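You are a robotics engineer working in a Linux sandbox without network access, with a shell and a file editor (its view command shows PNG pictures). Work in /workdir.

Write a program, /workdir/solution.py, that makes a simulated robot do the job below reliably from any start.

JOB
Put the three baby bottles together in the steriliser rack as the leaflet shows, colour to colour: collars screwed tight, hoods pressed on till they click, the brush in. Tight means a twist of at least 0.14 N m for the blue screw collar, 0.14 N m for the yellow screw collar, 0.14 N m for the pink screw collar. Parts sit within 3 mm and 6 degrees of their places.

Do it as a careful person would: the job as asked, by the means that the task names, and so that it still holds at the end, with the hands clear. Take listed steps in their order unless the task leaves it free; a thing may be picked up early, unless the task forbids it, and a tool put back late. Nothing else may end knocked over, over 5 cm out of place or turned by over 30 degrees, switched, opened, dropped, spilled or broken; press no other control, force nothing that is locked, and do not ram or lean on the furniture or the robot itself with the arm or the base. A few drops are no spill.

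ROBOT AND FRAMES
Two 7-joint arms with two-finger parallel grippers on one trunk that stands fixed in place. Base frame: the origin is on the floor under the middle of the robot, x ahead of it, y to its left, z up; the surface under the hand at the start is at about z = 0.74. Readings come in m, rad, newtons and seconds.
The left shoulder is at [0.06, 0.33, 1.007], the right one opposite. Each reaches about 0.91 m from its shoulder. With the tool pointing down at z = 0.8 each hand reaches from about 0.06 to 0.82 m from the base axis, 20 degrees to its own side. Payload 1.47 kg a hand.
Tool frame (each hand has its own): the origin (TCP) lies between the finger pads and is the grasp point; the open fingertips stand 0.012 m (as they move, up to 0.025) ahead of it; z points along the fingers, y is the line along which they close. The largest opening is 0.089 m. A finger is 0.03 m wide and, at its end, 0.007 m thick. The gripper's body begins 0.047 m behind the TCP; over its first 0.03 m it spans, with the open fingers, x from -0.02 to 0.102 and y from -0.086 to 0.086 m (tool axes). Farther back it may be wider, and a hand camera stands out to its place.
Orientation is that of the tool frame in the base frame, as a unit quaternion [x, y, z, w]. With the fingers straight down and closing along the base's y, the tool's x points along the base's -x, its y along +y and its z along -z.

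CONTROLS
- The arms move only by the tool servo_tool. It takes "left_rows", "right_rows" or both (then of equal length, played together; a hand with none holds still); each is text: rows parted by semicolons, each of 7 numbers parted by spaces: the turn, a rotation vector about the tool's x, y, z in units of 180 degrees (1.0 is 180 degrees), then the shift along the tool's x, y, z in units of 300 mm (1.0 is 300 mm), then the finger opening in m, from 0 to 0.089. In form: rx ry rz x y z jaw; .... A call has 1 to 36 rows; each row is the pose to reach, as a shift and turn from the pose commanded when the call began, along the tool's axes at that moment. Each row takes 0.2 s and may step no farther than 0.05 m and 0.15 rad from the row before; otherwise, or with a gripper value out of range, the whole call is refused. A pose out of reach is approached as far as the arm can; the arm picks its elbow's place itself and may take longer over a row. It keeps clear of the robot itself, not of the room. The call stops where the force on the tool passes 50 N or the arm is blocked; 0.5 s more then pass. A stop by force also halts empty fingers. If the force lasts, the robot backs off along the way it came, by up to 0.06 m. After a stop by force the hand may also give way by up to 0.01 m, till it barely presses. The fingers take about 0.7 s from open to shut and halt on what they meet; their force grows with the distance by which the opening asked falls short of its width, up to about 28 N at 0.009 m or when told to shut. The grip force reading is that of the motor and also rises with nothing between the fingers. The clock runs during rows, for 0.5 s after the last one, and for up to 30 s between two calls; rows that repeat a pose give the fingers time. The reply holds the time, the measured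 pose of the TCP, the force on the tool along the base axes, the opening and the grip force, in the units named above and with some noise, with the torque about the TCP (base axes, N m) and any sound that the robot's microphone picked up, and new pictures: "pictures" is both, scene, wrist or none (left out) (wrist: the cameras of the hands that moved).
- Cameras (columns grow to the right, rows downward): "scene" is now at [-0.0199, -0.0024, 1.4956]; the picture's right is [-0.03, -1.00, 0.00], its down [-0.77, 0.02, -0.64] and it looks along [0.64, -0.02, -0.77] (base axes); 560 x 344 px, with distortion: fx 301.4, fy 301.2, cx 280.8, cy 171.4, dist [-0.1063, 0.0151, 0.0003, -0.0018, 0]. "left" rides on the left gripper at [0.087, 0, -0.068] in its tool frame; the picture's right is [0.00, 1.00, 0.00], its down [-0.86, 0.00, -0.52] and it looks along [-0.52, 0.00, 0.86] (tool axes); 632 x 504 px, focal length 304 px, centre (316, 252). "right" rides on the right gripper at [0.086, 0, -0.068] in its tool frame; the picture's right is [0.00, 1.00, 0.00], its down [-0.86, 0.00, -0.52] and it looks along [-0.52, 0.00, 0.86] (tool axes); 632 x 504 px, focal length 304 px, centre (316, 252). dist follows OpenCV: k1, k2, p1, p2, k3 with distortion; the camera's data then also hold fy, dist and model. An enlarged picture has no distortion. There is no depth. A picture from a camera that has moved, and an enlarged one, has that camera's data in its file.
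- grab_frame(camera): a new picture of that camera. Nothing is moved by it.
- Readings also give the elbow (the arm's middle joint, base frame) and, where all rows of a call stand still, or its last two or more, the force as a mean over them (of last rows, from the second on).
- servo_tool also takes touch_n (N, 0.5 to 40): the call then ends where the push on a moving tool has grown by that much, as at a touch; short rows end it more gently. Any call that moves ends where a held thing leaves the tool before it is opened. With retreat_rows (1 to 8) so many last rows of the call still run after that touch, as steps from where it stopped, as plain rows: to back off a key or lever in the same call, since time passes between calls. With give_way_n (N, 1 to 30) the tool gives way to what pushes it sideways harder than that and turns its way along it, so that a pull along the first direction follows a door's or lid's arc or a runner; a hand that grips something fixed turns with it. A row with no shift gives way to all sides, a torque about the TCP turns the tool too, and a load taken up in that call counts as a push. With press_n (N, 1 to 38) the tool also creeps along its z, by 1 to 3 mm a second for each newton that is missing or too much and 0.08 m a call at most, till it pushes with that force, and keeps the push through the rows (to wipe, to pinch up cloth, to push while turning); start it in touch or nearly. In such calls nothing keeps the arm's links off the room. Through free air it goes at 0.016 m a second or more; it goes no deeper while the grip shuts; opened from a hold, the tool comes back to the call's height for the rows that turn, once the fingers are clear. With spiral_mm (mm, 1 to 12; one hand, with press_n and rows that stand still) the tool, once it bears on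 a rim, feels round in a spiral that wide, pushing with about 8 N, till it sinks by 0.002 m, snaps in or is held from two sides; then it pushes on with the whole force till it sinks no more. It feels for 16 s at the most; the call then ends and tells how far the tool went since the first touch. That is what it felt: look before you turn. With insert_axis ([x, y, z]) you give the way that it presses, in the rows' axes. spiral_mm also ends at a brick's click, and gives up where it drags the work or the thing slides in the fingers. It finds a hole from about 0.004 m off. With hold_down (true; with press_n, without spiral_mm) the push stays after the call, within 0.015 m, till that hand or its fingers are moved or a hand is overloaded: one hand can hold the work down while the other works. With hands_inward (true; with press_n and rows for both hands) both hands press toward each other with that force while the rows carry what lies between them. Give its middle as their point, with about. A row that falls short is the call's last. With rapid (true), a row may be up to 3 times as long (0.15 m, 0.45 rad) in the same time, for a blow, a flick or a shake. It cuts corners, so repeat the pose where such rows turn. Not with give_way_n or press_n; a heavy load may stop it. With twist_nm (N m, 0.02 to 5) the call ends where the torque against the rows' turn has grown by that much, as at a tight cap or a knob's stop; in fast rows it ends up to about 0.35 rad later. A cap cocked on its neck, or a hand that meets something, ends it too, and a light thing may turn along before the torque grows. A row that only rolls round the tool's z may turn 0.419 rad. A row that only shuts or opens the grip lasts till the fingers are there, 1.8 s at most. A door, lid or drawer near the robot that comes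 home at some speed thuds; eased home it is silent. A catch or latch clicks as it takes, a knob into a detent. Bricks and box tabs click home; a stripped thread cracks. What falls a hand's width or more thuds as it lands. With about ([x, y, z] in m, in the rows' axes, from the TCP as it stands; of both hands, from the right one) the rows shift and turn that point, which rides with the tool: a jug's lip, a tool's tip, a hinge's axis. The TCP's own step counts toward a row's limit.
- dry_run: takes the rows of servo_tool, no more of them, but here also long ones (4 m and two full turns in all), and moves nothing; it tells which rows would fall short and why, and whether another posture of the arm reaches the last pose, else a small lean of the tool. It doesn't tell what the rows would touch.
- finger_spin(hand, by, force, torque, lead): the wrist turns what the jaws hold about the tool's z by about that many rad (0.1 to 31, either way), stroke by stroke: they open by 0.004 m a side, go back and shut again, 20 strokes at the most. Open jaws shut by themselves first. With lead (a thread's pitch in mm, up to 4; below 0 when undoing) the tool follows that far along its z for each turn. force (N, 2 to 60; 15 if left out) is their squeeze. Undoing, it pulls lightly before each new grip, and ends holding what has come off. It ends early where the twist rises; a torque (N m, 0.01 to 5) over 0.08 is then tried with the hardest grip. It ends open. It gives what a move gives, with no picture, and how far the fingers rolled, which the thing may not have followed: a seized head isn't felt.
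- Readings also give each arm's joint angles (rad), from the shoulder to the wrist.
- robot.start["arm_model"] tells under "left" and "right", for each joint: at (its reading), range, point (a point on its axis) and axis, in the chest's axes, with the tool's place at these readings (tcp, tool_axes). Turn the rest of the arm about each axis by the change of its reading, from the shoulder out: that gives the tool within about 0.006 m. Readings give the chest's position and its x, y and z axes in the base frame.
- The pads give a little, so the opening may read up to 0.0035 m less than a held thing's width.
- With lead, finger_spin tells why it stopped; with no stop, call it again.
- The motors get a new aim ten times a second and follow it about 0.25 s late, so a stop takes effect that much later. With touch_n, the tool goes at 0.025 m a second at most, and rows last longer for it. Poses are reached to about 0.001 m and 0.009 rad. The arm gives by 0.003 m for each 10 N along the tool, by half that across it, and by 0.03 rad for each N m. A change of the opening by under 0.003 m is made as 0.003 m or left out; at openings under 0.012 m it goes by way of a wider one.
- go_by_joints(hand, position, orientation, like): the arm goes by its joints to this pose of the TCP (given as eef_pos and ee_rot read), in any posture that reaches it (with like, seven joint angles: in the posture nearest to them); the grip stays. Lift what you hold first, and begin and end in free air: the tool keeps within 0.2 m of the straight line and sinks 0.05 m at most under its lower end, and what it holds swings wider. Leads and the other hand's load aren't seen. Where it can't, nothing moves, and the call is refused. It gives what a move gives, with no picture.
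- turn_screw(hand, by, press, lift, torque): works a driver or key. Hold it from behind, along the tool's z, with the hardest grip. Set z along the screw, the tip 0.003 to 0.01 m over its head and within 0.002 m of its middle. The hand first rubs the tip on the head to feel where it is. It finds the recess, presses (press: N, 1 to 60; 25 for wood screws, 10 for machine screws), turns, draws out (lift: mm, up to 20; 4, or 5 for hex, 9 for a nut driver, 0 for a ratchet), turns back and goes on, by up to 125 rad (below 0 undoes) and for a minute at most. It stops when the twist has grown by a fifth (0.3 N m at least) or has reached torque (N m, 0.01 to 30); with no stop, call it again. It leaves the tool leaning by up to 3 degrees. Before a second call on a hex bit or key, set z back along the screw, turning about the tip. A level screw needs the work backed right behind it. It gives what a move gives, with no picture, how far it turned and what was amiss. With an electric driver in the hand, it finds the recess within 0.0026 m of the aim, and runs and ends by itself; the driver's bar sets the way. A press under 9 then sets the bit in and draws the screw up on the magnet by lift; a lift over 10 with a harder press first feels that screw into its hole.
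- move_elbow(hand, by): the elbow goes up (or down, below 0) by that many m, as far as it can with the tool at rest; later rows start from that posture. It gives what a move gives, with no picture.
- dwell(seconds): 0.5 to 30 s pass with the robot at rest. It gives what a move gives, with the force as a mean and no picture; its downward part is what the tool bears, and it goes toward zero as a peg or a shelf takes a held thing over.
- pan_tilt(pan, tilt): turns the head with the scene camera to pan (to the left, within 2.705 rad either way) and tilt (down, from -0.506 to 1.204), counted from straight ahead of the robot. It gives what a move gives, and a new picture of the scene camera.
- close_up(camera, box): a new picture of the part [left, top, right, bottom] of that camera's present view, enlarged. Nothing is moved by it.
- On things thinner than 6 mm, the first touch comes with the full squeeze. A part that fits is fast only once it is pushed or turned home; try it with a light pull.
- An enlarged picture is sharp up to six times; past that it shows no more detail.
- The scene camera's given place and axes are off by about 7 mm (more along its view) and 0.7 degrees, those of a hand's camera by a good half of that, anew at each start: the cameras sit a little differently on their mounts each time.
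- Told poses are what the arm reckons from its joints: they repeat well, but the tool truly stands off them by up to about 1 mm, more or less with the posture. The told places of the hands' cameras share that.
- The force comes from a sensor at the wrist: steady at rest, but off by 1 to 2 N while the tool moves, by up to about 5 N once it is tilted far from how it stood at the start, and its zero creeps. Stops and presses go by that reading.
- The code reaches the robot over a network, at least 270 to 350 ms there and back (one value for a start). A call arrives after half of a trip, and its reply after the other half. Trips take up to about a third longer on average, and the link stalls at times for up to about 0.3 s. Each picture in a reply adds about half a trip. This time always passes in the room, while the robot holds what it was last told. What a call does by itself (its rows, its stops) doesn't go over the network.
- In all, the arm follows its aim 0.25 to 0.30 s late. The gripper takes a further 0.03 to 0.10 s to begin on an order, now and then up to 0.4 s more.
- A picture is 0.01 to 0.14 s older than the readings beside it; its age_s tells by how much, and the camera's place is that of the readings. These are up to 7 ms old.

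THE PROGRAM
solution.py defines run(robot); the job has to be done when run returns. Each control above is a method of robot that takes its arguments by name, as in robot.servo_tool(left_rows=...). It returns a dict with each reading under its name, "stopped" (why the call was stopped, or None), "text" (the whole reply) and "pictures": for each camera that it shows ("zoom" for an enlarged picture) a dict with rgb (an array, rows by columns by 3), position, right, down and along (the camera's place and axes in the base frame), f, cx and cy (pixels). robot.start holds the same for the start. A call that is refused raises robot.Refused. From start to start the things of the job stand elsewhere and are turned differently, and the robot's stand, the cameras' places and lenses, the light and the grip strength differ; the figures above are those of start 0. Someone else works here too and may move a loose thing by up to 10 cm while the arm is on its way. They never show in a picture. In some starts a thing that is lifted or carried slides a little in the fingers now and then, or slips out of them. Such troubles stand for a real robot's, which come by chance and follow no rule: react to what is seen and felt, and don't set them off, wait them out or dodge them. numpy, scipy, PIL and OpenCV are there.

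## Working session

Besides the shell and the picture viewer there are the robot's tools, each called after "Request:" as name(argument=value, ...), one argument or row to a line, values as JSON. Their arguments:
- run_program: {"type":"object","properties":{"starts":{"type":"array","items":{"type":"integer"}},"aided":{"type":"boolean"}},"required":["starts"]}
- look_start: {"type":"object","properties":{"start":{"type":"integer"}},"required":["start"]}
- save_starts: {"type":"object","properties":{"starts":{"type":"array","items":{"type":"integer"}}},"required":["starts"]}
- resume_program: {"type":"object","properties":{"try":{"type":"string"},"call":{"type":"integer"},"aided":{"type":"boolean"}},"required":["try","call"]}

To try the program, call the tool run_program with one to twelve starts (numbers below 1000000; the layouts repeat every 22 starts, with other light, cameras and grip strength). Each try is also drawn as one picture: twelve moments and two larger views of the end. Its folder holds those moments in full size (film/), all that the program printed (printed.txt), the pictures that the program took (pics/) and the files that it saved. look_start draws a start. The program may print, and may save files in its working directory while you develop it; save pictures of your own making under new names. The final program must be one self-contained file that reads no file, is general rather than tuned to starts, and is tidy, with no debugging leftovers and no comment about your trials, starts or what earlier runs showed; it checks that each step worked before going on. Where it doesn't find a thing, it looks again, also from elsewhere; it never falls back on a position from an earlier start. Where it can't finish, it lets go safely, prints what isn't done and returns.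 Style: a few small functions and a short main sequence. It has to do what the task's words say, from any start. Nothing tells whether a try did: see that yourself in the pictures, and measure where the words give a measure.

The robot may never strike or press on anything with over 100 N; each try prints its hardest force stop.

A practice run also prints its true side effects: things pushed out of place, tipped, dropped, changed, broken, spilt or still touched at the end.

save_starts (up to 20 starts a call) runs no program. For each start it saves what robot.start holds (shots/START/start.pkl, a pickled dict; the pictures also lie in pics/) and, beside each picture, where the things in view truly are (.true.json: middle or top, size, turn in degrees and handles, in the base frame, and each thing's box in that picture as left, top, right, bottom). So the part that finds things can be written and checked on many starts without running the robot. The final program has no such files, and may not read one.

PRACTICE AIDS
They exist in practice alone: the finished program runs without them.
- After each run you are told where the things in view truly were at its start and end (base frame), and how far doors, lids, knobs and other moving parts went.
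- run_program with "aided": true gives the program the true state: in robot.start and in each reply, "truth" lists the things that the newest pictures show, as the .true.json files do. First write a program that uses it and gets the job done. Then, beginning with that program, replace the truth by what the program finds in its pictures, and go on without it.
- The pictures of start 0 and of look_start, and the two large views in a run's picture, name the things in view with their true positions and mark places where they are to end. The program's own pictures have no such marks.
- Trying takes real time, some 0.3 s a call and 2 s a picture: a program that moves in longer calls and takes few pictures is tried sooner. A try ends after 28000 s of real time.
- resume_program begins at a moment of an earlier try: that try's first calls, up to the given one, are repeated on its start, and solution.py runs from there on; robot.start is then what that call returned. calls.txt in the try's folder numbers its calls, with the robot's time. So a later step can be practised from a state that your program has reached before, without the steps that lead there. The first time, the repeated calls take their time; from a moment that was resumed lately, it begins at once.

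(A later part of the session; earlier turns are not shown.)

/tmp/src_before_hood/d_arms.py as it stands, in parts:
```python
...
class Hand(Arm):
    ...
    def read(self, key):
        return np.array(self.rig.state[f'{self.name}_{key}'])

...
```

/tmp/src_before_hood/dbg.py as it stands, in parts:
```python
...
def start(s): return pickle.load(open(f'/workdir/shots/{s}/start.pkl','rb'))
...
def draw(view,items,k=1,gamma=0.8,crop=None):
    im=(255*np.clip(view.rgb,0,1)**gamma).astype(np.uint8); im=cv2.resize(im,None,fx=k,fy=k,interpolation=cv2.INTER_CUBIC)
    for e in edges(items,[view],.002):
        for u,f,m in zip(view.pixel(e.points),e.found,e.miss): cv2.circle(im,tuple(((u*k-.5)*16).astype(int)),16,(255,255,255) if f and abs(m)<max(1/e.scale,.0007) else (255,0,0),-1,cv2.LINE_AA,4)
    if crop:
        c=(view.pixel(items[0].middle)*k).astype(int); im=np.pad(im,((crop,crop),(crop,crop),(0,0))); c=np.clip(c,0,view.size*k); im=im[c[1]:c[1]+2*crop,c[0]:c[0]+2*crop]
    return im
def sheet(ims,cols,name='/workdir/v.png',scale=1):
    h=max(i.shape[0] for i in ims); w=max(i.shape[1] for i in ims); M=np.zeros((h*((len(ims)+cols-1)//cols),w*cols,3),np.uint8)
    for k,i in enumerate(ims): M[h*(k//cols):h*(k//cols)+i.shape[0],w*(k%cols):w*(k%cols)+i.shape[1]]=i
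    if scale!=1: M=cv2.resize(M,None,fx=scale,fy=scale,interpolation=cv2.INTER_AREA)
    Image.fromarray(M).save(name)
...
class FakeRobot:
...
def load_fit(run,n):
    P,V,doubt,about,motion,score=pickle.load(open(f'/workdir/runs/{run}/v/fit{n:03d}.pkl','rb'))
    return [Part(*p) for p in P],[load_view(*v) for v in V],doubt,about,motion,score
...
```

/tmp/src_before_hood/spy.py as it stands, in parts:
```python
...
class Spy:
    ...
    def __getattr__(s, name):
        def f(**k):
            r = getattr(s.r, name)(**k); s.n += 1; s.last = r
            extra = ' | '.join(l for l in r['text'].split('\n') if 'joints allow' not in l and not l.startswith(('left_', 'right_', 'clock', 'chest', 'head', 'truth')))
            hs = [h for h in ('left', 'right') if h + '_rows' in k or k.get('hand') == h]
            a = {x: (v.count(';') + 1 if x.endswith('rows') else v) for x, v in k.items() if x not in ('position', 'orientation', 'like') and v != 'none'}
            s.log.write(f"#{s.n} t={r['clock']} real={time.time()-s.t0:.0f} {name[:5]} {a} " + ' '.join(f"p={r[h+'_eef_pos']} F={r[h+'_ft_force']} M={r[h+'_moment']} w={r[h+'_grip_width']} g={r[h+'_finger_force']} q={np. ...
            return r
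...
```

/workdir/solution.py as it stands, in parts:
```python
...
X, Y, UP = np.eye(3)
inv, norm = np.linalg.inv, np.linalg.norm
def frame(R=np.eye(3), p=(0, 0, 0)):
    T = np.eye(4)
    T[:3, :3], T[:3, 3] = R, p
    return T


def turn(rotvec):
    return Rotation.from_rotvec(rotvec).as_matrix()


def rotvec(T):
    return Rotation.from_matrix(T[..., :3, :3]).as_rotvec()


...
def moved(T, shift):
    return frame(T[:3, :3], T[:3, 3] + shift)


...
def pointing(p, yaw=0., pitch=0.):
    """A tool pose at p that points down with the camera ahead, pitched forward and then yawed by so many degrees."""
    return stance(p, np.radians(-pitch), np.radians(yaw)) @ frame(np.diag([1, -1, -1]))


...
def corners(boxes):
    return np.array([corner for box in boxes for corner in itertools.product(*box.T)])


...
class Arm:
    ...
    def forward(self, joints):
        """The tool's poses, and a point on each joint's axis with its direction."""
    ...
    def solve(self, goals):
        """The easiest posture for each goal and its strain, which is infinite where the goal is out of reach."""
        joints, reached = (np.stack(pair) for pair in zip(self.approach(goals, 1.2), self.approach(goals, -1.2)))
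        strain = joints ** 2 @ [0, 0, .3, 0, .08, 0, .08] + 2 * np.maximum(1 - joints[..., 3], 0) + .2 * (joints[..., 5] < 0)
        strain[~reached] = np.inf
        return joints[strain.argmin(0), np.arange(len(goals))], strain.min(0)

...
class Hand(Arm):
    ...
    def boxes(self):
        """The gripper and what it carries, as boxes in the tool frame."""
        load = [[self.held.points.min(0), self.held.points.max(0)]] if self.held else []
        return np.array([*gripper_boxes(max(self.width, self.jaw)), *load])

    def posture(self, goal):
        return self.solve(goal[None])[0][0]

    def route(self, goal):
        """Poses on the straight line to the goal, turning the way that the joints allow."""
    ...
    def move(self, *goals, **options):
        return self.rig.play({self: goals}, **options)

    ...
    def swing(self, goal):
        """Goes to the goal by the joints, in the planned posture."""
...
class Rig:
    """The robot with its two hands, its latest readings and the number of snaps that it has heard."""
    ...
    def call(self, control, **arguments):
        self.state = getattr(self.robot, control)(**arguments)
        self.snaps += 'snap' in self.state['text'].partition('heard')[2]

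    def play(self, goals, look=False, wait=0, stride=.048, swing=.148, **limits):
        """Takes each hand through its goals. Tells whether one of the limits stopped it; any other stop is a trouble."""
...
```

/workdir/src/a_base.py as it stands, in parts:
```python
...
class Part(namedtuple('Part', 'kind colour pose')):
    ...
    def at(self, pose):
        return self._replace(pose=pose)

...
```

Request:
run_program(
  starts=[19],
)

```text
start 19: the program ran to its end; ended at 47 s after 14 calls; force stops 0; side effects: none; picture: runs/035_start19/film.png
truly, at the start (base frame, m): blue baby bottle middle [0.814, -0.209, 0.796], turned 87.0 degrees; vent tube middle [0.655, 0.382, 0.766], turned 161.0 degrees; rubber teat middle [0.713, 0.234, 0.773], turned 15.0 degrees; yellow baby bottle middle [0.685, 0.07, 0.808], turned -161.0 degrees; vent tube middle [0.753, 0.501, 0.754], turned 162.0 degrees; rubber teat middle [0.482, 0.467, 0.768], turned -64.0 degrees; pink baby bottle middle [0.729, -0.107, 0.808], turned -74.0 degrees; vent tube middle [0.47, 0.377, 0.762], turned -86.0 degrees; rubber teat middle [0.545, 0.336, 0.773], turned 127.0 degrees; teat brush middle [0.681, -0.032, 0.808], turned -128.0 degrees; blue screw collar middle [0.535, -0.14, 0.766], turned 62.0 degrees; blue bottle hood middle [0.378, 0.303, 0.761], turned 20.0 degrees; yellow screw collar middle [0.598, -0.306, 0.766], turned 177.0 degrees; yellow bottle hood middle [0.614, -0.194, 0.773], turned 178.0 degrees; pink screw collar middle [0.444, -0.014, 0.762], turned 136.0 degrees; pink bottle hood middle [0.729, 0.351, 0.773], turned 176.0 degrees
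truly, at the end (base frame, m): blue baby bottle middle [0.814, -0.209, 0.796], turned 87.0 degrees; vent tube middle [0.655, 0.382, 0.766], turned 161.0 degrees; rubber teat middle [0.713, 0.234, 0.773], turned 15.0 degrees; yellow baby bottle middle [0.685, 0.07, 0.808], turned -161.0 degrees; vent tube middle [0.753, 0.501, 0.754], turned 162.0 degrees; rubber teat middle [0.482, 0.467, 0.768], turned -64.0 degrees; vent tube middle [0.47, 0.377, 0.762], turned -86.0 degrees; rubber teat middle [0.545, 0.336, 0.773], turned 127.0 degrees; teat brush middle [0.681, -0.032, 0.808], turned -128.0 degrees; blue screw collar middle [0.535, -0.14, 0.766], turned 62.0 degrees; blue bottle hood middle [0.378, 0.303, 0.761], turned 20.0 degrees; yellow screw collar middle [0.598, -0.306, 0.766], turned 177.0 degrees; yellow bottle hood middle [0.614, -0.194, 0.773], turned 178.0 degrees; pink screw collar middle [0.444, -0.014, 0.762], turned 136.0 degrees; pink bottle hood middle [0.729, 0.351, 0.773], turned 176.0 degrees; steriliser rack middle [0.565, 0.053, 0.77], turned -90.0 degrees
limits [[-3.05 -2.02 -3.05 -0.05 -3.05 -1.66 -3.05]
 [ 3.05  2.06  3.05  3.16  3.05  3.11  3.05]]
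A ok 2.3s like [-0.28  0.02 -0.    1.66 -0.21  1.25  0.57] got [-0.27  0.02 -0.02  1.66 -0.21  1.25  0.57] 
0 1.12 strain [0.51] [ 0.53 -0.05  1.12]
B ok 3.6s like [ 1.15  0.58 -0.03  1.45 -1.49  1.81  2.05] got [ 1.13  0.58 -0.02  1.45 -1.5   1.82  2.05] 
A ok 3.7s like [-0.28  0.02 -0.    1.66 -0.21  1.25  0.57] got [-0.16  0.02 -0.12  1.66 -0.21  1.26  0.56] 
0 1.02 strain [0.56] [ 0.53 -0.05  1.02]
B ok 3.8s like [ 1.17  0.72 -0.07  1.49 -1.43  1.77  2.22] got [ 1.16  0.72 -0.06  1.49 -1.44  1.78  2.22] 
A ok 3.8s like [-0.28  0.02 -0.    1.66 -0.21  1.25  0.57] got [-0.25  0.02 -0.03  1.66 -0.21  1.25  0.57] 
1 1.12 strain [0.19] [ 0.53 -0.03  1.12]
B ok 3.1s like [ 0.59 -0.12  0.09  2.12 -0.99  0.36  1.18] got [ 0.52 -0.13  0.16  2.12 -0.97  0.35  1.17] 
A ok 2.3s like [-0.28  0.02 -0.    1.66 -0.21  1.25  0.57] got [ 0.03  0.02 -0.32  1.66 -0.2   1.25  0.56] 
1 1.02 strain [0.43] [ 0.53 -0.03  1.02]
B ok 2.7s like [ 0.56  0.01  0.1   2.17 -1.53  0.28  1.73] got [ 0.49  0.01  0.17  2.17 -1.53  0.28  1.73] 
A ok 3.4s like [-0.28  0.02 -0.    1.66 -0.21  1.25  0.57] got [-0.02  0.02 -0.27  1.66 -0.2   1.25  0.56] 
2 1.12 strain [0.39] [ 0.54 -0.15  1.12]
B ok 3.6s like [ 1.31  0.73 -0.42  0.95 -0.77  1.46 -1.55] got [ 1.3   0.73 -0.39  0.95 -0.79  1.47 -1.55] 
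A ok 3.5s like [-0.28  0.02 -0.    1.66 -0.21  1.25  0.57] got [-0.22  0.02 -0.07  1.66 -0.21  1.26  0.57] 
2 1.02 strain [0.22] [ 0.54 -0.15  1.02]
B ok 4.1s like [ 1.09  0.71  0.    1.18 -1.06  1.44 -1.28] got [ 1.08  0.7   0.02  1.18 -1.07  1.44 -1.28] 
clock: 46.9
left_eef_pos: [0.54, -0.149, 1.0198]
left_ee_rot: [-0.217, 0.839, 0.125, 0.482]
left_ft_force: [-0.7, -0.5, -0.2]
left_moment: [0.05, -0.1, -0.04]
left_grip_width: 0.0889
left_finger_force: 0.0
left_joint angles: [1.077, 0.705, 0.023, 1.182, -1.072, 1.443, -1.279]
left_elbow: [0.1679, 0.127, 1.196]
right_eef_pos: [0.3001, -0.3802, 1.0601]
right_ee_rot: [1.0, 0.0, 0.002, -0.003]
right_ft_force: [0.3, -0.2, 0.5]
right_moment: [0.03, 0.04, -0.01]
right_grip_width: 0.0889
right_finger_force: 0.1
right_joint angles: [0.218, -0.857, -0.269, 2.428, -0.197, 1.55, 0.044]
right_elbow: [-0.121, -0.3839, 1.2368]
chest position: [-0.0001, -0.0001, 1.0073]
chest axes: [[1.0, 0.0, 0.0], [0.0, 1.0, 0.0], [0.0, 0.0, 1.0]]
head pan, tilt: [0.087, 0.89]
```

```bash
cd /workdir; cat > dev/e_swing2.py <<'E'

import pickle
np.set_printoptions(precision=2, suppress=True, linewidth=200)
def run(robot):
    class S: start = pickle.load(open('/workdir/shots/19/start.pkl', 'rb'))
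    rig = Rig(S); rig.robot, rig.state = robot, robot.start; L, R = rig.hands
    L.aim, R.aim, L.jaw = L.pose, R.pose, 0
    def go(hand, goal, like, tag):
        t = rig.state['clock']; q0 = hand.joints
        k = dict(like=list(map(float, like))) if like is not None else {}
        try:
            rig.call('go_by_joints', hand=hand.name, position=goal[:3, 3].tolist(), orientation=Rotation.from_matrix(goal[:3, :3]).as_quat().tolist(), **k)
            hand.aim = hand.pose
            extra = ' | '.join(l for l in rig.state['text'].split('\n') if 'joints allow' not in l and not l.startswith(('left_', 'right_', 'clock', 'chest', 'head', 'truth')))
            print(tag, 'ok', f"{rig.state['clock']-t:.1f}s", 'like', like, 'got', hand.joints, hand.width, extra[:200]); return True
        except robot.Refused as e:
            print(tag, 'REFUSED from', q0, 'like', like, str(e)[:400]); return False
    def aloft(q, z=1.12):
        T = L.forward(np.array([q]))[0][0]
        return frame(T[:3, :3], [np.clip(T[0, 3], .42, .56), T[1, 3], z])
    A = aloft([0.14, 0.02, -0.43, 1.65, -0.2, 1.26, 0.56])
    for n, q in enumerate([[1.22, .98, -.15, 1.42, -1.33, 1.7, 2.4], [.96, .48, -.01, 2.26, .89, -.68, -.37]]):
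        for z in (1.12, 1.02):
            B = aloft(q, z); print(n, z, 'strain', L.solve(B[None])[1], B[:3, 3])
            go(L, B, L.posture(B), 'B') or go(L, B, None, 'Bfree')
            go(L, A, L.posture(A), 'A')
E
cat src/[a-f]_*.py dev/e_swing2.py > solution.py
```

```text
(no output)
```

Request:
resume_program(
  try="034_start19",
  call=77,
)

```text
start 19: the program ran to its end; ended at 314 s after 8 calls; force stops 0; side effects: baby vent1 is still touched; picture: runs/036_start19/film.png
truly, at the start (base frame, m): blue baby bottle middle [0.814, -0.209, 0.796], turned 87.0 degrees; vent tube middle [0.655, 0.382, 0.766], turned 161.0 degrees; rubber teat middle [0.713, 0.234, 0.773], turned 15.0 degrees; yellow baby bottle middle [0.685, 0.07, 0.808], turned -161.0 degrees; vent tube middle [0.753, 0.501, 0.754], turned 162.0 degrees; rubber teat middle [0.482, 0.467, 0.768], turned -64.0 degrees; pink baby bottle middle [0.729, -0.107, 0.808], turned -74.0 degrees; vent tube middle [0.47, 0.377, 0.762], turned -86.0 degrees; rubber teat middle [0.545, 0.336, 0.773], turned 127.0 degrees; teat brush middle [0.681, -0.032, 0.808], turned -128.0 degrees; blue screw collar middle [0.535, -0.14, 0.766], turned 62.0 degrees; blue bottle hood middle [0.378, 0.303, 0.761], turned 20.0 degrees; yellow screw collar middle [0.598, -0.306, 0.766], turned 177.0 degrees; yellow bottle hood middle [0.614, -0.194, 0.773], turned 178.0 degrees; pink screw collar middle [0.444, -0.014, 0.762], turned 136.0 degrees; pink bottle hood middle [0.729, 0.351, 0.773], turned 176.0 degrees
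truly, at the end (base frame, m): blue baby bottle middle [0.544, 0.147, 0.816], turned 126.0 degrees; vent tube middle [0.544, 0.051, 0.851], turned 135.0 degrees; rubber teat middle [0.713, 0.234, 0.773], turned 15.0 degrees; yellow baby bottle middle [0.544, 0.051, 0.816], turned 179.0 degrees; vent tube middle [0.54, 0.502, 1.094], turned 166.0 degrees; rubber teat middle [0.482, 0.467, 0.768], turned -64.0 degrees; pink baby bottle middle [0.544, -0.044, 0.816], turned -53.0 degrees; vent tube middle [0.47, 0.377, 0.762], turned -86.0 degrees; rubber teat middle [0.545, 0.336, 0.773], turned 127.0 degrees; teat brush middle [0.605, 0.004, 0.816], turned -123.0 degrees; blue screw collar middle [0.535, -0.14, 0.766], turned 62.0 degrees; blue bottle hood middle [0.378, 0.303, 0.761], turned 20.0 degrees; yellow screw collar middle [0.598, -0.306, 0.766], turned 177.0 degrees; yellow bottle hood middle [0.614, -0.194, 0.773], turned 178.0 degrees; pink screw collar middle [0.444, -0.014, 0.762], turned 135.0 degrees; pink bottle hood middle [0.729, 0.351, 0.773], turned 176.0 degrees
0 1.12 strain [0.51] [ 0.53 -0.05  1.12]
B ok 3.5s like [ 1.15  0.58 -0.03  1.45 -1.49  1.81  2.05] got [ 1.15  0.58 -0.04  1.45 -1.49  1.8   2.04] 0.0384 
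A ok 3.4s like [-0.28  0.02 -0.    1.66 -0.21  1.25  0.57] got [ 0.12  0.02 -0.41  1.66 -0.2   1.25  0.56] 0.0384 
0 1.02 strain [0.56] [ 0.53 -0.05  1.02]
B ok 4.2s like [ 1.17  0.72 -0.07  1.49 -1.43  1.77  2.22] got [ 1.2   0.71 -0.11  1.5  -1.41  1.76  2.22] 0.0384 
A ok 3.4s like [-0.28  0.02 -0.    1.66 -0.21  1.25  0.57] got [ 0.05  0.02 -0.34  1.66 -0.2   1.25  0.56] 0.0384 
1 1.12 strain [0.19] [ 0.53 -0.03  1.12]
B ok 2.3s like [ 0.59 -0.12  0.09  2.12 -0.99  0.36  1.18] got [ 0.46 -0.13  0.22  2.13 -0.97  0.34  1.17] 0.0384 
A ok 3.0s like [-0.28  0.02 -0.    1.66 -0.21  1.25  0.57] got [-0.01  0.02 -0.28  1.66 -0.21  1.25  0.57] 0.0384 
1 1.02 strain [0.43] [ 0.53 -0.03  1.02]
B ok 3.6s like [ 0.56  0.01  0.1   2.17 -1.53  0.28  1.73] got [ 0.47  0.01  0.18  2.17 -1.52  0.28  1.72] 0.0384 
A ok 3.5s like [-0.28  0.02 -0.    1.66 -0.21  1.25  0.57] got [-0.04  0.02 -0.24  1.66 -0.21  1.25  0.57] 0.0384
```

```bash
cd /workdir; python3 - <<'E'
s=open('src/spy.py').read()
s=s.replace("""            r = getattr(s.r, name)(**k); s.n += 1; s.last = r
""","""            try: r = getattr(s.r, name)(**k)
            except s.Refused as e:
                s.log.write(f"    REFUSED {name} { {a: np.round(b, 3).tolist() for a, b in k.items() if a in ('position', 'orientation', 'like')} } {str(e)[:400]}\\n"); raise
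            s.n += 1; s.last = r
""")
open('src/spy.py','w').write(s)
E
src/build dev "MOST=0"
```

```text
1466 lines
```

Request:
resume_program(
  try="034_start19",
  call=69,
)

```text
start 19: the program ran to its end; ended at 459 s after 57 calls; force stops 0; side effects: none; picture: runs/037_start19/film.png
truly, at the start (base frame, m): blue baby bottle middle [0.814, -0.209, 0.796], turned 87.0 degrees; vent tube middle [0.655, 0.382, 0.766], turned 161.0 degrees; rubber teat middle [0.713, 0.234, 0.773], turned 15.0 degrees; yellow baby bottle middle [0.685, 0.07, 0.808], turned -161.0 degrees; vent tube middle [0.753, 0.501, 0.754], turned 162.0 degrees; rubber teat middle [0.482, 0.467, 0.768], turned -64.0 degrees; pink baby bottle middle [0.729, -0.107, 0.808], turned -74.0 degrees; vent tube middle [0.47, 0.377, 0.762], turned -86.0 degrees; rubber teat middle [0.545, 0.336, 0.773], turned 127.0 degrees; teat brush middle [0.681, -0.032, 0.808], turned -128.0 degrees; blue screw collar middle [0.535, -0.14, 0.766], turned 62.0 degrees; blue bottle hood middle [0.378, 0.303, 0.761], turned 20.0 degrees; yellow screw collar middle [0.598, -0.306, 0.766], turned 177.0 degrees; yellow bottle hood middle [0.614, -0.194, 0.773], turned 178.0 degrees; pink screw collar middle [0.444, -0.014, 0.762], turned 136.0 degrees; pink bottle hood middle [0.729, 0.351, 0.773], turned 176.0 degrees
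truly, at the end (base frame, m): blue baby bottle middle [0.544, 0.147, 0.816], turned 125.0 degrees; vent tube middle [0.544, 0.051, 0.851], turned 135.0 degrees; rubber teat middle [0.544, -0.043, 0.897], turned -12.0 degrees; yellow baby bottle middle [0.544, 0.052, 0.816], turned 179.0 degrees; vent tube middle [0.543, -0.043, 0.851], turned -173.0 degrees; rubber teat middle [0.543, 0.147, 0.897], turned -170.0 degrees; pink baby bottle middle [0.543, -0.043, 0.816], turned -52.0 degrees; vent tube middle [0.544, 0.147, 0.851], turned -90.0 degrees; rubber teat middle [0.545, 0.052, 0.897], turned 78.0 degrees; teat brush middle [0.605, 0.004, 0.816], turned -123.0 degrees; blue screw collar middle [0.535, -0.14, 0.766], turned 62.0 degrees; blue bottle hood middle [0.378, 0.303, 0.761], turned 20.0 degrees; yellow screw collar middle [0.598, -0.306, 0.766], turned 177.0 degrees; yellow bottle hood middle [0.614, -0.194, 0.773], turned 178.0 degrees; pink screw collar middle [0.444, -0.014, 0.762], turned 135.0 degrees; pink bottle hood middle [0.729, 0.351, 0.773], turned 176.0 degrees
resumed /workdir/runs/034_start19/ck_0069.pkl
== vent pink #69 t=256.0 real=0
== vent blue #81 t=302.5 real=41
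== teat yellow #92 t=342.2 real=76
== teat pink #103 t=380.1 real=118
== teat blue #114 t=415.9 real=158
('teat', 'blue'): the part does not sit in its place
real 206 s, sim 459.0 s
```

```bash
cd /workdir; ./t2 037_start19 69 81 260 | grep -v "fit"; ./t2 037_start19 121 127 260
```

```text
#70 {l27} p=[0.745,0.4867,0.8982] F=[-0.5,0.5,-0.4] w=0.0502 q=[0.27,0.83,-0.69,1.28,0.38,0.96,0.32] 
#71 {pic,l4} p=[0.7561,0.5059,0.8954] F=[0.1,0.1,-0.2] w=0.0502 q=[0.22,0.87,-0.69,1.22,0.42,0.96,0.4] 
#72 {pic,l3,touch_n: 6} p=[0.7638,0.511,0.8234] F=[-0.2,-0.1,-0.1] w=0.0502 q=[0.2,1.03,-0.68,1.16,0.48,0.9,0.39] 
#73 {l2,touch_n: 6} p=[0.7719,0.521,0.7781] F=[0.1,0.0,-0.1] w=0.0502 q=[0.13,1.11,-0.62,1.12,0.52,0.82,0.37] 
#74 {l1} p=[0.7717,0.5213,0.7786] F=[-0.2,-0.1,0.2] w=0.0388 q=[0.13,1.11,-0.62,1.13,0.52,0.82,0.36] 
#75 {pic,l4} p=[0.7715,0.5214,0.8284] F=[0.0,0.0,-0.3] w=0.0388 q=[0.14,1.03,-0.64,1.12,0.48,0.9,0.37] 
#76 {pic,l32} p=[0.4919,-0.0858,0.9809] F=[-0.3,-0.2,-0.1] w=0.0388 q=[1.9,1.22,-1.14,1.48,-0.59,1.31,1.97] 
#77 {pic,l3,touch_n: 6} p=[0.5289,-0.0544,0.9547] F=[-0.1,-0.3,-0.1] w=0.0388 q=[1.84,1.2,-1.13,1.56,-0.59,1.18,2.02] 
#78 {l1,touch_n: 6} p=[0.5285,-0.055,0.9588] F=[-0.3,-0.1,-0.6] w=0.0388 q=[1.84,1.12,-1.12,1.58,-0.56,1.15,1.97] 
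#79 {l2,touch_n: 6} p=[0.5293,-0.0545,0.8896] F=[-0.1,-0.1,4.7] w=0.0388 q=[1.79,1.23,-1.05,1.54,-0.52,1.14,2.06] 
#80 {l1} p=[0.5295,-0.0543,0.8896] F=[-0.2,-0.3,-0.1] w=0.0505 q=[1.79,1.23,-1.05,1.54,-0.53,1.14,2.06] 
#81 {pic,l7} p=[0.467,-0.1059,0.9343] F=[-0.5,-0.4,-0.2] w=0.0505 q=[1.88,1.18,-1.04,1.43,-0.5,1.33,1.98] 
 == vent blue #81 real=41
#121 {pic,l3,touch_n: 6} p=[0.5452,0.1484,0.9307] F=[-0.2,-0.2,0.0] w=0.0209 q=[0.18,0.07,0.19,2.12,-0.06,0.76,0.17] 
#122 {l1,touch_n: 6} p=[0.5452,0.1469,0.9322] F=[-0.2,0.0,-0.1] w=0.0209 q=[0.19,0.07,0.19,2.12,-0.07,0.77,0.18] 
#123 {l1,touch_n: 6} p=[0.5465,0.147,0.9194] F=[0.0,0.2,0.6] w=0.0209 q=[0.19,0.09,0.19,2.13,-0.08,0.73,0.18] stopped in row 1 (left hand): TOUCH
#124 {l1} p=[0.5453,0.1469,0.9191] F=[-0.1,-0.1,0.0] w=0.0399 q=[0.19,0.09,0.19,2.13,-0.08,0.74,0.18] 
#125 {pic,l7} p=[0.5305,0.1502,1.0377] F=[-0.3,-0.1,0.0] w=0.0399 q=[0.18,-0.06,0.19,1.96,-0.03,1.06,0.14] 
 TROUBLE the part does not sit in its place
#126 {l14} p=[0.299,0.4646,1.0585] F=[0.0,-0.3,-0.2] w=0.0399 q=[-0.1,-0.75,-0.28,2.38,-0.19,1.49,-0.3] 
```

```bash
cd /workdir; cat > dev/e_swing3.py <<'E'

np.set_printoptions(precision=3, suppress=True, linewidth=200)
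def run(robot):
    rig = Rig(robot); L, R = rig.hands
    rig.play({h: h.route(h.rest) for h in rig.hands})
    def go(hand, goal, like, tag):
        t = rig.state['clock']; q0 = hand.joints
        path = hand.forward(np.linspace(q0, like, 21))[0]; P = path[:, :3, 3]
        d = P[-1] - P[0]; s = np.clip((P - P[0]) @ d / (d @ d + 1e-9), 0, 1); dev = norm(P - P[0] - s[:, None] * d, axis=1).max()
        low = (path[:, 2, :3] @ corners(hand.boxes()).T).min(1) + P[:, 2]
        print(tag, f'dev {dev:.3f} sink {min(P[0,2],P[-1,2]) - P[:,2].min():.3f} lowest {low.min():.3f} dq {np.abs(like-q0).max():.2f}', end=' ')
        try:
            rig.call('go_by_joints', hand=hand.name, position=goal[:3, 3].tolist(), orientation=Rotation.from_matrix(goal[:3, :3]).as_quat().tolist(), like=like.tolist())
            hand.aim = hand.pose
            print('ok', f"{rig.state['clock']-t:.1f}s", 'off', hand.joints - like, rig.state['stopped'])
            if rig.state['stopped']: print('  share', (hand.joints - q0) / (like - q0), 'dq', like - q0, 'at', hand.pose[:3, 3], 'low', low)
        except robot.Refused as e:
            print('REFUSED', str(e)[:300])
    rng = np.random.default_rng(1)
    # swings whose straight joint path breaks the limits
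    n = 0
    while n < 5:
        A, B = (pointing([rng.uniform(.4, .6), rng.uniform(0, .4), 1.15], rng.uniform(-130, 130), rng.uniform(0, 90)) @ frame(turn(UP * rng.uniform(-3, 3))) for _ in 'ab')
        q, s = L.solve(np.array([A, B]))
        if s.max() == np.inf: continue
        P = L.forward(np.linspace(*q, 21))[0][:, :3, 3]
        if P[:, 2].min() > 1.08: continue
        n += 1; go(L, A, q[0], 'A'); go(L, B, q[1], 'B')
    go(L, L.rest, L.posture(L.rest), 'rest')
    # a swing that would graze the table
    while True:
        A, B = (pointing([rng.uniform(.27, .31), y, .775], 0, 0) @ frame(turn(UP * rng.uniform(-1, 1))) @ frame(turn(X * rng.uniform(-.6, .6))) for y in (.42, .1))
        q, s = L.solve(np.array([A, B]))
        if s.max() == np.inf: continue
        path = L.forward(np.linspace(*q, 21))[0]; low = (path[:, 2, :3] @ corners(L.boxes()).T).min(1) + path[:, 2, 3]
        n += 1
        if n > 3000: print('none'); return
        if min(low[0], low[-1]) - low.min() > .012: break
    dz = .74 - .004 - low.min(); A, B = moved(A, UP * dz), moved(B, UP * dz); q, s = L.solve(np.array([A, B]))
    go(L, moved(A, UP * .1), L.posture(moved(A, UP * .1)), 'above'); L.move(A, touch_n=6)
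    go(L, B, q[1], 'graze')
E
cat src/[a-f]_*.py dev/e_swing3.py > solution.py
```

```text
(no output)
```

Request:
run_program(
  starts=[7],
)

```text
start 7: the program ran to its end; ended at 56 s after 16 calls; force stops 0; side effects: none; picture: runs/038_start7/film.png
truly, at the start (base frame, m): blue baby bottle middle [0.727, -0.112, 0.808], turned -14.0 degrees; vent tube middle [0.706, 0.464, 0.766], turned 96.0 degrees; rubber teat middle [0.491, 0.338, 0.773], turned -165.0 degrees; yellow baby bottle middle [0.693, 0.088, 0.808], turned 15.0 degrees; vent tube middle [0.642, 0.311, 0.766], turned 127.0 degrees; rubber teat middle [0.569, 0.275, 0.773], turned 83.0 degrees; pink baby bottle middle [0.697, -0.246, 0.808], turned 79.0 degrees; vent tube middle [0.451, 0.074, 0.777], turned -28.0 degrees; rubber teat middle [0.681, 0.381, 0.773], turned 15.0 degrees; teat brush middle [0.723, 0.023, 0.808], turned 90.0 degrees; blue screw collar middle [0.469, -0.133, 0.766], turned 142.0 degrees; blue bottle hood middle [0.759, 0.384, 0.773], turned 32.0 degrees; yellow screw collar middle [0.516, -0.263, 0.766], turned 84.0 degrees; yellow bottle hood middle [0.609, -0.294, 0.773], turned 117.0 degrees; pink screw collar middle [0.608, -0.092, 0.766], turned 90.0 degrees; pink bottle hood middle [0.442, 0.19, 0.769], turned -2.0 degrees
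truly, at the end (base frame, m): blue baby bottle middle [0.727, -0.112, 0.808], turned -14.0 degrees; vent tube middle [0.706, 0.464, 0.766], turned 96.0 degrees; rubber teat middle [0.491, 0.338, 0.773], turned -165.0 degrees; yellow baby bottle middle [0.693, 0.088, 0.808], turned 15.0 degrees; vent tube middle [0.642, 0.311, 0.766], turned 127.0 degrees; rubber teat middle [0.569, 0.275, 0.773], turned 83.0 degrees; pink baby bottle middle [0.697, -0.246, 0.808], turned 79.0 degrees; vent tube middle [0.451, 0.074, 0.777], turned -28.0 degrees; rubber teat middle [0.681, 0.381, 0.773], turned 15.0 degrees; teat brush middle [0.723, 0.023, 0.808], turned 90.0 degrees; blue screw collar middle [0.469, -0.133, 0.766], turned 142.0 degrees; blue bottle hood middle [0.759, 0.384, 0.773], turned 32.0 degrees; yellow screw collar middle [0.516, -0.263, 0.766], turned 84.0 degrees; yellow bottle hood middle [0.609, -0.294, 0.773], turned 117.0 degrees; pink screw collar middle [0.608, -0.092, 0.766], turned 90.0 degrees; pink bottle hood middle [0.442, 0.19, 0.769], turned -2.0 degrees
A dev 0.052 sink 0.000 lowest 1.043 dq 1.25 ok 2.5s off [ 0.095  0.003 -0.098 -0.006  0.001  0.007 -0.001] None
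B dev 0.157 sink 0.136 lowest 0.970 dq 2.49 ok 4.1s off [-0.066  0.003  0.062 -0.005  0.002 -0.002 -0.005] None
A dev 0.016 sink 0.000 lowest 1.098 dq 2.18 ok 3.5s off [-0.019 -0.001  0.036  0.002 -0.015  0.005  0.003] None
B dev 0.121 sink 0.105 lowest 1.007 dq 2.33 ok 3.6s off [-0.009  0.002  0.007 -0.    -0.     0.003  0.002] None
A dev 0.003 sink 0.001 lowest 1.051 dq 1.46 ok 2.8s off [-0.125  0.001  0.116 -0.     0.009  0.013 -0.003] None
B dev 0.298 sink 0.129 lowest 0.980 dq 3.53 ok 5.7s off [ 0.052 -0.01  -0.067  0.002  0.016 -0.018 -0.013] None
A dev 0.296 sink 0.014 lowest 1.077 dq 3.47 ok 4.9s off [-0.023  0.001  0.029 -0.004 -0.005  0.007  0.004] None
B dev 0.120 sink 0.103 lowest 1.022 dq 2.23 ok 3.6s off [-0.008 -0.001  0.004  0.003  0.005  0.003 -0.003] None
A dev 0.004 sink 0.000 lowest 1.066 dq 0.47 ok 1.8s off [-0.003 -0.     0.001 -0.    -0.004 -0.002  0.006] None
B dev 0.183 sink 0.151 lowest 0.976 dq 3.00 ok 4.4s off [-0.024  0.001  0.022 -0.002  0.005  0.     0.   ] None
rest dev 0.056 sink 0.000 lowest 1.044 dq 1.14 ok 2.3s off [ 0.011  0.001 -0.007  0.001 -0.004 -0.001  0.009] None
above dev 0.013 sink 0.000 lowest 0.872 dq 0.53 ok 1.9s off [ 0.014  0.    -0.019 -0.001 -0.013  0.001  0.01 ] None
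graze dev 0.089 sink 0.000 lowest 0.755 dq 2.06 ok 3.3s off [-0.075  0.002  0.08   0.     0.005  0.004  0.007] None
```

```bash
cd /workdir; python3 - <<'E'
s=open('dev/e_swing3.py').read()
a=s.index("    # swings whose"); 
s=s[:a]+'''    n = 0
    for k in range(4000):
        A, B = (pointing([rng.uniform(.28, .33), y, .79], 0, 0) @ frame(turn(UP * rng.uniform(-1, 1))) @ frame(turn(X * rng.uniform(-.6, .6))) for y in (.42, .15))
        for _ in range(2):
            q, s = L.solve(np.array([A, B]))
            path = L.forward(np.linspace(*q, 21))[0]; low = (path[:, 2, :3] @ corners(L.boxes()).T).min(1) + path[:, 2, 3]
            dz = .733 - low.min()
            if _ == 0: A, B = moved(A, UP * dz), moved(B, UP * dz)
        if s.max() < np.inf and min(low[0], low[-1]) > .745 and abs(dz) < .002 and path[:, 0, 3].max() < .37 and np.abs(q[0] - q[1]).max() < 1.5:
            go(L, moved(A, UP * .1), L.posture(moved(A, UP * .1)), 'above'); L.move(A, touch_n=6)
            go(L, B, q[1], 'graze'); L.aim = L.pose; L.move(moved(L.aim, UP * .1)); n += 1
            if n == 2: return
'''
open('dev/e_swing3.py','w').write(s)
E
cat src/[a-f]_*.py dev/e_swing3.py > solution.py
```

```text
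(no output)
```

Request:
run_program(
  starts=[7],
)

```text
start 7: the program ran to its end; ended at 7 s after 2 calls; force stops 0; side effects: none; picture: runs/039_start7/film.png
truly, at the start (base frame, m): blue baby bottle middle [0.727, -0.112, 0.808], turned -14.0 degrees; vent tube middle [0.706, 0.464, 0.766], turned 96.0 degrees; rubber teat middle [0.491, 0.338, 0.773], turned -165.0 degrees; yellow baby bottle middle [0.693, 0.088, 0.808], turned 15.0 degrees; vent tube middle [0.642, 0.311, 0.766], turned 127.0 degrees; rubber teat middle [0.569, 0.275, 0.773], turned 83.0 degrees; pink baby bottle middle [0.697, -0.246, 0.808], turned 79.0 degrees; vent tube middle [0.451, 0.074, 0.777], turned -28.0 degrees; rubber teat middle [0.681, 0.381, 0.773], turned 15.0 degrees; teat brush middle [0.723, 0.023, 0.808], turned 90.0 degrees; blue screw collar middle [0.469, -0.133, 0.766], turned 142.0 degrees; blue bottle hood middle [0.759, 0.384, 0.773], turned 32.0 degrees; yellow screw collar middle [0.516, -0.263, 0.766], turned 84.0 degrees; yellow bottle hood middle [0.609, -0.294, 0.773], turned 117.0 degrees; pink screw collar middle [0.608, -0.092, 0.766], turned 90.0 degrees; pink bottle hood middle [0.442, 0.19, 0.769], turned -2.0 degrees
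truly, at the end (base frame, m): blue baby bottle middle [0.727, -0.112, 0.808], turned -14.0 degrees; vent tube middle [0.706, 0.464, 0.766], turned 96.0 degrees; rubber teat middle [0.491, 0.338, 0.773], turned -165.0 degrees; yellow baby bottle middle [0.693, 0.088, 0.808], turned 15.0 degrees; vent tube middle [0.642, 0.311, 0.766], turned 127.0 degrees; rubber teat middle [0.569, 0.275, 0.773], turned 83.0 degrees; pink baby bottle middle [0.697, -0.246, 0.808], turned 79.0 degrees; vent tube middle [0.451, 0.074, 0.777], turned -28.0 degrees; rubber teat middle [0.681, 0.381, 0.773], turned 15.0 degrees; teat brush middle [0.723, 0.023, 0.808], turned 90.0 degrees; blue screw collar middle [0.469, -0.133, 0.766], turned 142.0 degrees; blue bottle hood middle [0.759, 0.384, 0.773], turned 32.0 degrees; yellow screw collar middle [0.516, -0.263, 0.766], turned 84.0 degrees; yellow bottle hood middle [0.609, -0.294, 0.773], turned 117.0 degrees; pink screw collar middle [0.608, -0.092, 0.766], turned 90.0 degrees; pink bottle hood middle [0.442, 0.19, 0.769], turned -2.0 degrees
```

```bash
cd /workdir; src/py <<'E'
rig=Rig(FakeRobot(7)); L,R=rig.hands
rng=np.random.default_rng(0); out=[]
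N=3000
A=np.array([pointing([rng.uniform(.25,.36),rng.uniform(.3,.45),.79],rng.uniform(-90,90),rng.uniform(-10,35))@frame(turn(UP*rng.uniform(-1,1))) for _ in range(N)])
B=np.array([pointing([rng.uniform(.25,.36),rng.uniform(.1,.45),.79],rng.uniform(-90,90),rng.uniform(-10,35))@frame(turn(UP*rng.uniform(-1,1))) for _ in range(N)])
qa,sa=L.solve(A); qb,sb=L.solve(B); C=corners(L.boxes())
for i in np.flatnonzero(sa+sb<np.inf):
    path=L.forward(np.linspace(qa[i],qb[i],21))[0]; low=(path[:,2,:3]@C.T).min(1)+path[:,2,3]
    dip=min(low[0],low[-1])-low.min(); sink=.79-path[:,2,3].min()
    if sink<.04 and path[:,0,3].max()<.37 and path[:,0,3].min()>.25: out.append((dip,sink,i,low.min()))
out.sort(reverse=True); print(out[:5])
sel=[]
for dip,sink,i,lo in out[:2]:
    sel.append((moved(A[i],UP*(.732-lo)),moved(B[i],UP*(.732-lo)))); print(qa[i],qb[i])
pickle.dump(sel,open('/tmp/graze.pkl','wb'))
E
python3 - <<'E'
s=open('/workdir/dev/e_swing3.py').read()
a=s.index("    n = 0"); 
s=s[:a]+'''    import pickle
    for A, B in pickle.load(open('/tmp/graze.pkl', 'rb')):
        go(L, moved(A, UP * .1), L.posture(moved(A, UP * .1)), 'above'); L.move(A, touch_n=6)
        go(L, B, L.posture(B), 'graze'); L.aim = L.pose; L.move(moved(L.aim, UP * .1))
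'''
open('/workdir/dev/e_swing3.py','w').write(s)
E
cat src/[a-f]_*.py dev/e_swing3.py > solution.py
```

```text
[(np.float64(0.02763445364794337), np.float64(0.03446486371268087), np.int64(256), np.float64(0.7316635647273435)), (np.float64(0.024667890421173455), np.float64(0.0335869404358593), np.int64(1005), np.float64(0.7300827514448563)), (np.float64(0.022727634888389914), np.float64(0.017310529053400914), np.int64(14), np.float64(0.7484960632846123)), (np.float64(0.020728887735712798), np.float64(0.02130410737685884), np.int64(1047), np.float64(0.7486181582873446)), (np.float64(0.02029488909341437), np.float64(0.0332840927093051), np.int64(2490), np.float64(0.7315781754980963))]
[-0.5273 -0.2219 -0.0459  2.9185  0.9971  0.6606 -2.0241] [ 1.1477  0.0109  0.0366  3.0291  1.8309 -0.5425  0.3694]
[ 0.677   0.1256  0.0399  2.9238  2.0091 -0.6081 -0.8942] [ 0.8849  0.0544 -0.0519  2.5683 -0.5229  0.8888  2.2823]
```

Request:
run_program(
  starts=[7],
)

```text
start 7: the program ran to its end; ended at 33 s after 10 calls; force stops 0; side effects: none; picture: runs/040_start7/film.png
truly, at the start (base frame, m): blue baby bottle middle [0.727, -0.112, 0.808], turned -14.0 degrees; vent tube middle [0.706, 0.464, 0.766], turned 96.0 degrees; rubber teat middle [0.491, 0.338, 0.773], turned -165.0 degrees; yellow baby bottle middle [0.693, 0.088, 0.808], turned 15.0 degrees; vent tube middle [0.642, 0.311, 0.766], turned 127.0 degrees; rubber teat middle [0.569, 0.275, 0.773], turned 83.0 degrees; pink baby bottle middle [0.697, -0.246, 0.808], turned 79.0 degrees; vent tube middle [0.451, 0.074, 0.777], turned -28.0 degrees; rubber teat middle [0.681, 0.381, 0.773], turned 15.0 degrees; teat brush middle [0.723, 0.023, 0.808], turned 90.0 degrees; blue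 screw collar middle [0.469, -0.133, 0.766], turned 142.0 degrees; blue bottle hood middle [0.759, 0.384, 0.773], turned 32.0 degrees; yellow screw collar middle [0.516, -0.263, 0.766], turned 84.0 degrees; yellow bottle hood middle [0.609, -0.294, 0.773], turned 117.0 degrees; pink screw collar middle [0.608, -0.092, 0.766], turned 90.0 degrees; pink bottle hood middle [0.442, 0.19, 0.769], turned -2.0 degrees
truly, at the end (base frame, m): blue baby bottle middle [0.727, -0.112, 0.808], turned -14.0 degrees; vent tube middle [0.706, 0.464, 0.766], turned 96.0 degrees; rubber teat middle [0.491, 0.338, 0.773], turned -165.0 degrees; yellow baby bottle middle [0.693, 0.088, 0.808], turned 15.0 degrees; vent tube middle [0.642, 0.311, 0.766], turned 127.0 degrees; rubber teat middle [0.569, 0.275, 0.773], turned 83.0 degrees; pink baby bottle middle [0.697, -0.246, 0.808], turned 79.0 degrees; vent tube middle [0.451, 0.074, 0.777], turned -28.0 degrees; rubber teat middle [0.681, 0.381, 0.773], turned 15.0 degrees; teat brush middle [0.723, 0.023, 0.808], turned 90.0 degrees; blue screw collar middle [0.469, -0.133, 0.766], turned 142.0 degrees; yellow screw collar middle [0.516, -0.263, 0.766], turned 84.0 degrees; yellow bottle hood middle [0.609, -0.294, 0.773], turned 117.0 degrees; pink screw collar middle [0.608, -0.092, 0.766], turned 90.0 degrees; pink bottle hood middle [0.442, 0.19, 0.769], turned -2.0 degrees; steriliser rack middle [0.565, 0.103, 0.77], turned -90.0 degrees
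above dev 0.025 sink 0.000 lowest 0.863 dq 1.53 ok 2.8s off [-0.013  0.004  0.015 -0.003  0.004  0.006 -0.003] None
graze dev 0.050 sink 0.034 lowest 0.732 dq 2.39 ok 3.8s off [-0.173 -0.006  0.172  0.006 -0.007  0.002  0.003] None
above dev 0.273 sink 0.010 lowest 0.852 dq 3.59 ok 5.1s off [ 0.031 -0.037 -0.017 -0.003 -0.014  0.043  0.012] None
graze dev 0.097 sink 0.000 lowest 0.767 dq 1.51 ok 2.8s off [ 0.036  0.    -0.031 -0.001 -0.002  0.003 -0.   ] None
```

```bash
cd /workdir; ls runs/040_start7/film runs/039_start7/film; cat runs/040_start7/calls.txt runs/039_start7/calls.txt
```

```text
runs/039_start7/film:
00_0s.png
01_0s.png
02_0s.png
03_6s.png
04_6s.png
05_6s.png
06_6s.png
07_6s.png
08_6s.png
09_7s.png
10_7s.png
11_7s.png

runs/040_start7/film:
00_0s.png
01_6s.png
02_6s.png
03_15s.png
04_15s.png
05_20s.png
06_20s.png
07_25s.png
08_25s.png
09_32s.png
10_32s.png
11_33s.png
1 5.7 s servo_tool
2 6.9 s servo_tool
3 9.7 s go_by_joints
4 14.5 s servo_tool
5 18.3 s go_by_joints
6 19.7 s servo_tool
7 24.8 s go_by_joints
8 28.9 s servo_tool
9 31.7 s go_by_joints
10 33.1 s servo_tool
1 5.9 s servo_tool
2 7.3 s servo_tool
```

```bash
cd /workdir; cat > dev/e_swing4.py <<'E'

np.set_printoptions(precision=1, suppress=True, linewidth=200)
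def run(robot):
    rig = Rig(robot); L, R = rig.hands
    rig.play({h: h.route(h.rest) for h in rig.hands})
    rng = np.random.default_rng(2)
    def err(T): return np.r_[(L.pose - T)[:3, 3] * 1000, rotvec(inv(T) @ L.pose) * 1000]
    for n in range(8):
        A = pointing([rng.uniform(.45, .7), rng.uniform(0, .4), 1.02], rng.uniform(-60, 60), rng.uniform(0, 30))
        L.swing(A); e0 = err(A); es = []
        for _ in range(5):
            rig.call('servo_tool', left_rows='0 0 0 0 0 0 .089;0 0 0 0 0 0 .089', pictures='none'); es.append(err(A))
        print(e0, np.mean(es, 0), np.std(es, 0))
E
cat src/[a-f]_*.py dev/e_swing4.py > solution.py
```

```text
(no output)
```

Request:
run_program(
  starts=[7],
)

```text
start 7: the program ran to its end; ended at 79 s after 50 calls; force stops 0; side effects: none; picture: runs/041_start7/film.png
truly, at the start (base frame, m): blue baby bottle middle [0.727, -0.112, 0.808], turned -14.0 degrees; vent tube middle [0.706, 0.464, 0.766], turned 96.0 degrees; rubber teat middle [0.491, 0.338, 0.773], turned -165.0 degrees; yellow baby bottle middle [0.693, 0.088, 0.808], turned 15.0 degrees; vent tube middle [0.642, 0.311, 0.766], turned 127.0 degrees; rubber teat middle [0.569, 0.275, 0.773], turned 83.0 degrees; pink baby bottle middle [0.697, -0.246, 0.808], turned 79.0 degrees; vent tube middle [0.451, 0.074, 0.777], turned -28.0 degrees; rubber teat middle [0.681, 0.381, 0.773], turned 15.0 degrees; teat brush middle [0.723, 0.023, 0.808], turned 90.0 degrees; blue screw collar middle [0.469, -0.133, 0.766], turned 142.0 degrees; blue bottle hood middle [0.759, 0.384, 0.773], turned 32.0 degrees; yellow screw collar middle [0.516, -0.263, 0.766], turned 84.0 degrees; yellow bottle hood middle [0.609, -0.294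, 0.773], turned 117.0 degrees; pink screw collar middle [0.608, -0.092, 0.766], turned 90.0 degrees; pink bottle hood middle [0.442, 0.19, 0.769], turned -2.0 degrees
truly, at the end (base frame, m): blue baby bottle middle [0.727, -0.112, 0.808], turned -14.0 degrees; vent tube middle [0.706, 0.464, 0.766], turned 96.0 degrees; rubber teat middle [0.491, 0.338, 0.773], turned -165.0 degrees; yellow baby bottle middle [0.693, 0.088, 0.808], turned 15.0 degrees; vent tube middle [0.642, 0.311, 0.766], turned 127.0 degrees; rubber teat middle [0.569, 0.275, 0.773], turned 83.0 degrees; pink baby bottle middle [0.697, -0.246, 0.808], turned 79.0 degrees; vent tube middle [0.451, 0.074, 0.777], turned -28.0 degrees; rubber teat middle [0.681, 0.381, 0.773], turned 15.0 degrees; teat brush middle [0.723, 0.023, 0.808], turned 90.0 degrees; blue screw collar middle [0.469, -0.133, 0.766], turned 142.0 degrees; blue bottle hood middle [0.759, 0.384, 0.773], turned 32.0 degrees; yellow screw collar middle [0.516, -0.263, 0.766], turned 84.0 degrees; yellow bottle hood middle [0.609, -0.294, 0.773], turned 117.0 degrees; pink screw collar middle [0.608, -0.092, 0.766], turned 90.0 degrees; pink bottle hood middle [0.442, 0.19, 0.769], turned -2.0 degrees
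[ 0.6  0.9  0.9 -1.6 -0.1  0. ] [-0.4 -0.5 -0.1 -1.6 -0.1  0. ] [0. 0. 0. 0. 0. 0.]
[-0.1  0.3  0.   0.8  4.7 -1.9] [-0.1  0.1  0.3  0.9  4.6 -4.5] [0. 0. 0. 0. 0. 0.]
[-0.3  0.5 -0.6 -3.3  3.4 -1.9] [ 0.1  0.6 -0.4 -3.4  3.4  0.1] [0. 0. 0. 0. 0. 0.]
[-0.1 -0.7 -0.4 -3.3  1.3  0.1] [-0.2 -0.6 -0.2 -3.2  3.3  0.2] [0. 0. 0. 0. 0. 0.]
[ 0.1 -0.4 -0.5 -3.1 -1.   1.7] [ 0.  -0.4 -0.4 -3.1 -1.   1.7] [0. 0. 0. 0. 0. 0.]
[0.3 0.5 0.2 1.7 3.1 2.9] [ 0.4 -0.4 -0.2  2.5  1.3  3.1] [0. 0. 0. 0. 0. 0.]
[-0.3  0.1  0.3 -2.7 -2.9 -2.4] [-0.2 -0.2  0.2 -2.7 -5.2 -2.5] [0. 0. 0. 0. 0. 0.]
[-0.   0.6  0.4 -1.3 -2.5 -2.6] [-0.   0.5  0.5 -1.3 -2.5 -2.6] [0. 0. 0. 0. 0. 0.]
```

```bash
cd /workdir; grep -n "fit" runs/037_start19/trace.txt | tail -4 | cut -c1-200; grep -n -B6 "TROUBLE" runs/034_start1/trace.txt | grep "fit\|TROUBLE" | cut -c1-200; N=$(ls runs/037_start19/v/fit* | wc -l); src/py <<E
ims=[]
for n in ($N-1,$N):
    P,V,doubt,about,motion,score=load_fit('037_start19',n); ims.append(draw(V[-1],[p.at(motion@p.pose) for p in P],k=3,crop=220))
sheet(ims,2)
E
```

```text
154:      fit87 held teat n=1 was=0.24 score=0.59 d=[-2.9  0.7  0.2] rot=5.9 
155:      fit88 teat n=2 was=0.56 score=0.63 d=[ 0.1 -0.2  0.9] rot=0.0 
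160:      fit89 teat n=1 was=0.49 score=0.67 d=[ 0.4 -0.2  5.7] rot=0.5 
161:      fit90 teat n=1 was=0.49 score=0.72 d=[ 1.2 -0.7 10.6] rot=1.3 
258-      fit125 teat n=1 was=0.66 score=0.67 d=[ 0.2  0.5 -0. ] rot=0.0 err=[-0.1  0.3  0.1] tilt 0.0/0
260-      fit126 teat n=2 was=0.37 score=0.37 d=[ 0. -0.  0.] rot=0.0 err=[-76.1  52.3   0.1] tilt 0.0/0
261:    TROUBLE the teat is not where it was
723-      fit303 pink hood n=1 was=0.72 score=0.76 d=[ 1.3 -1.1  5.5] rot=2.2 err=[ 1.2 -1.   5.5] tilt 2.2/0
724-      fit304 pink hood n=1 was=0.72 score=0.75 d=[ 1.5 -1.2  6.7] rot=3.5 err=[ 1.3 -1.1  6.7] tilt 3.5/0
725:    TROUBLE the part does not sit in its place
```

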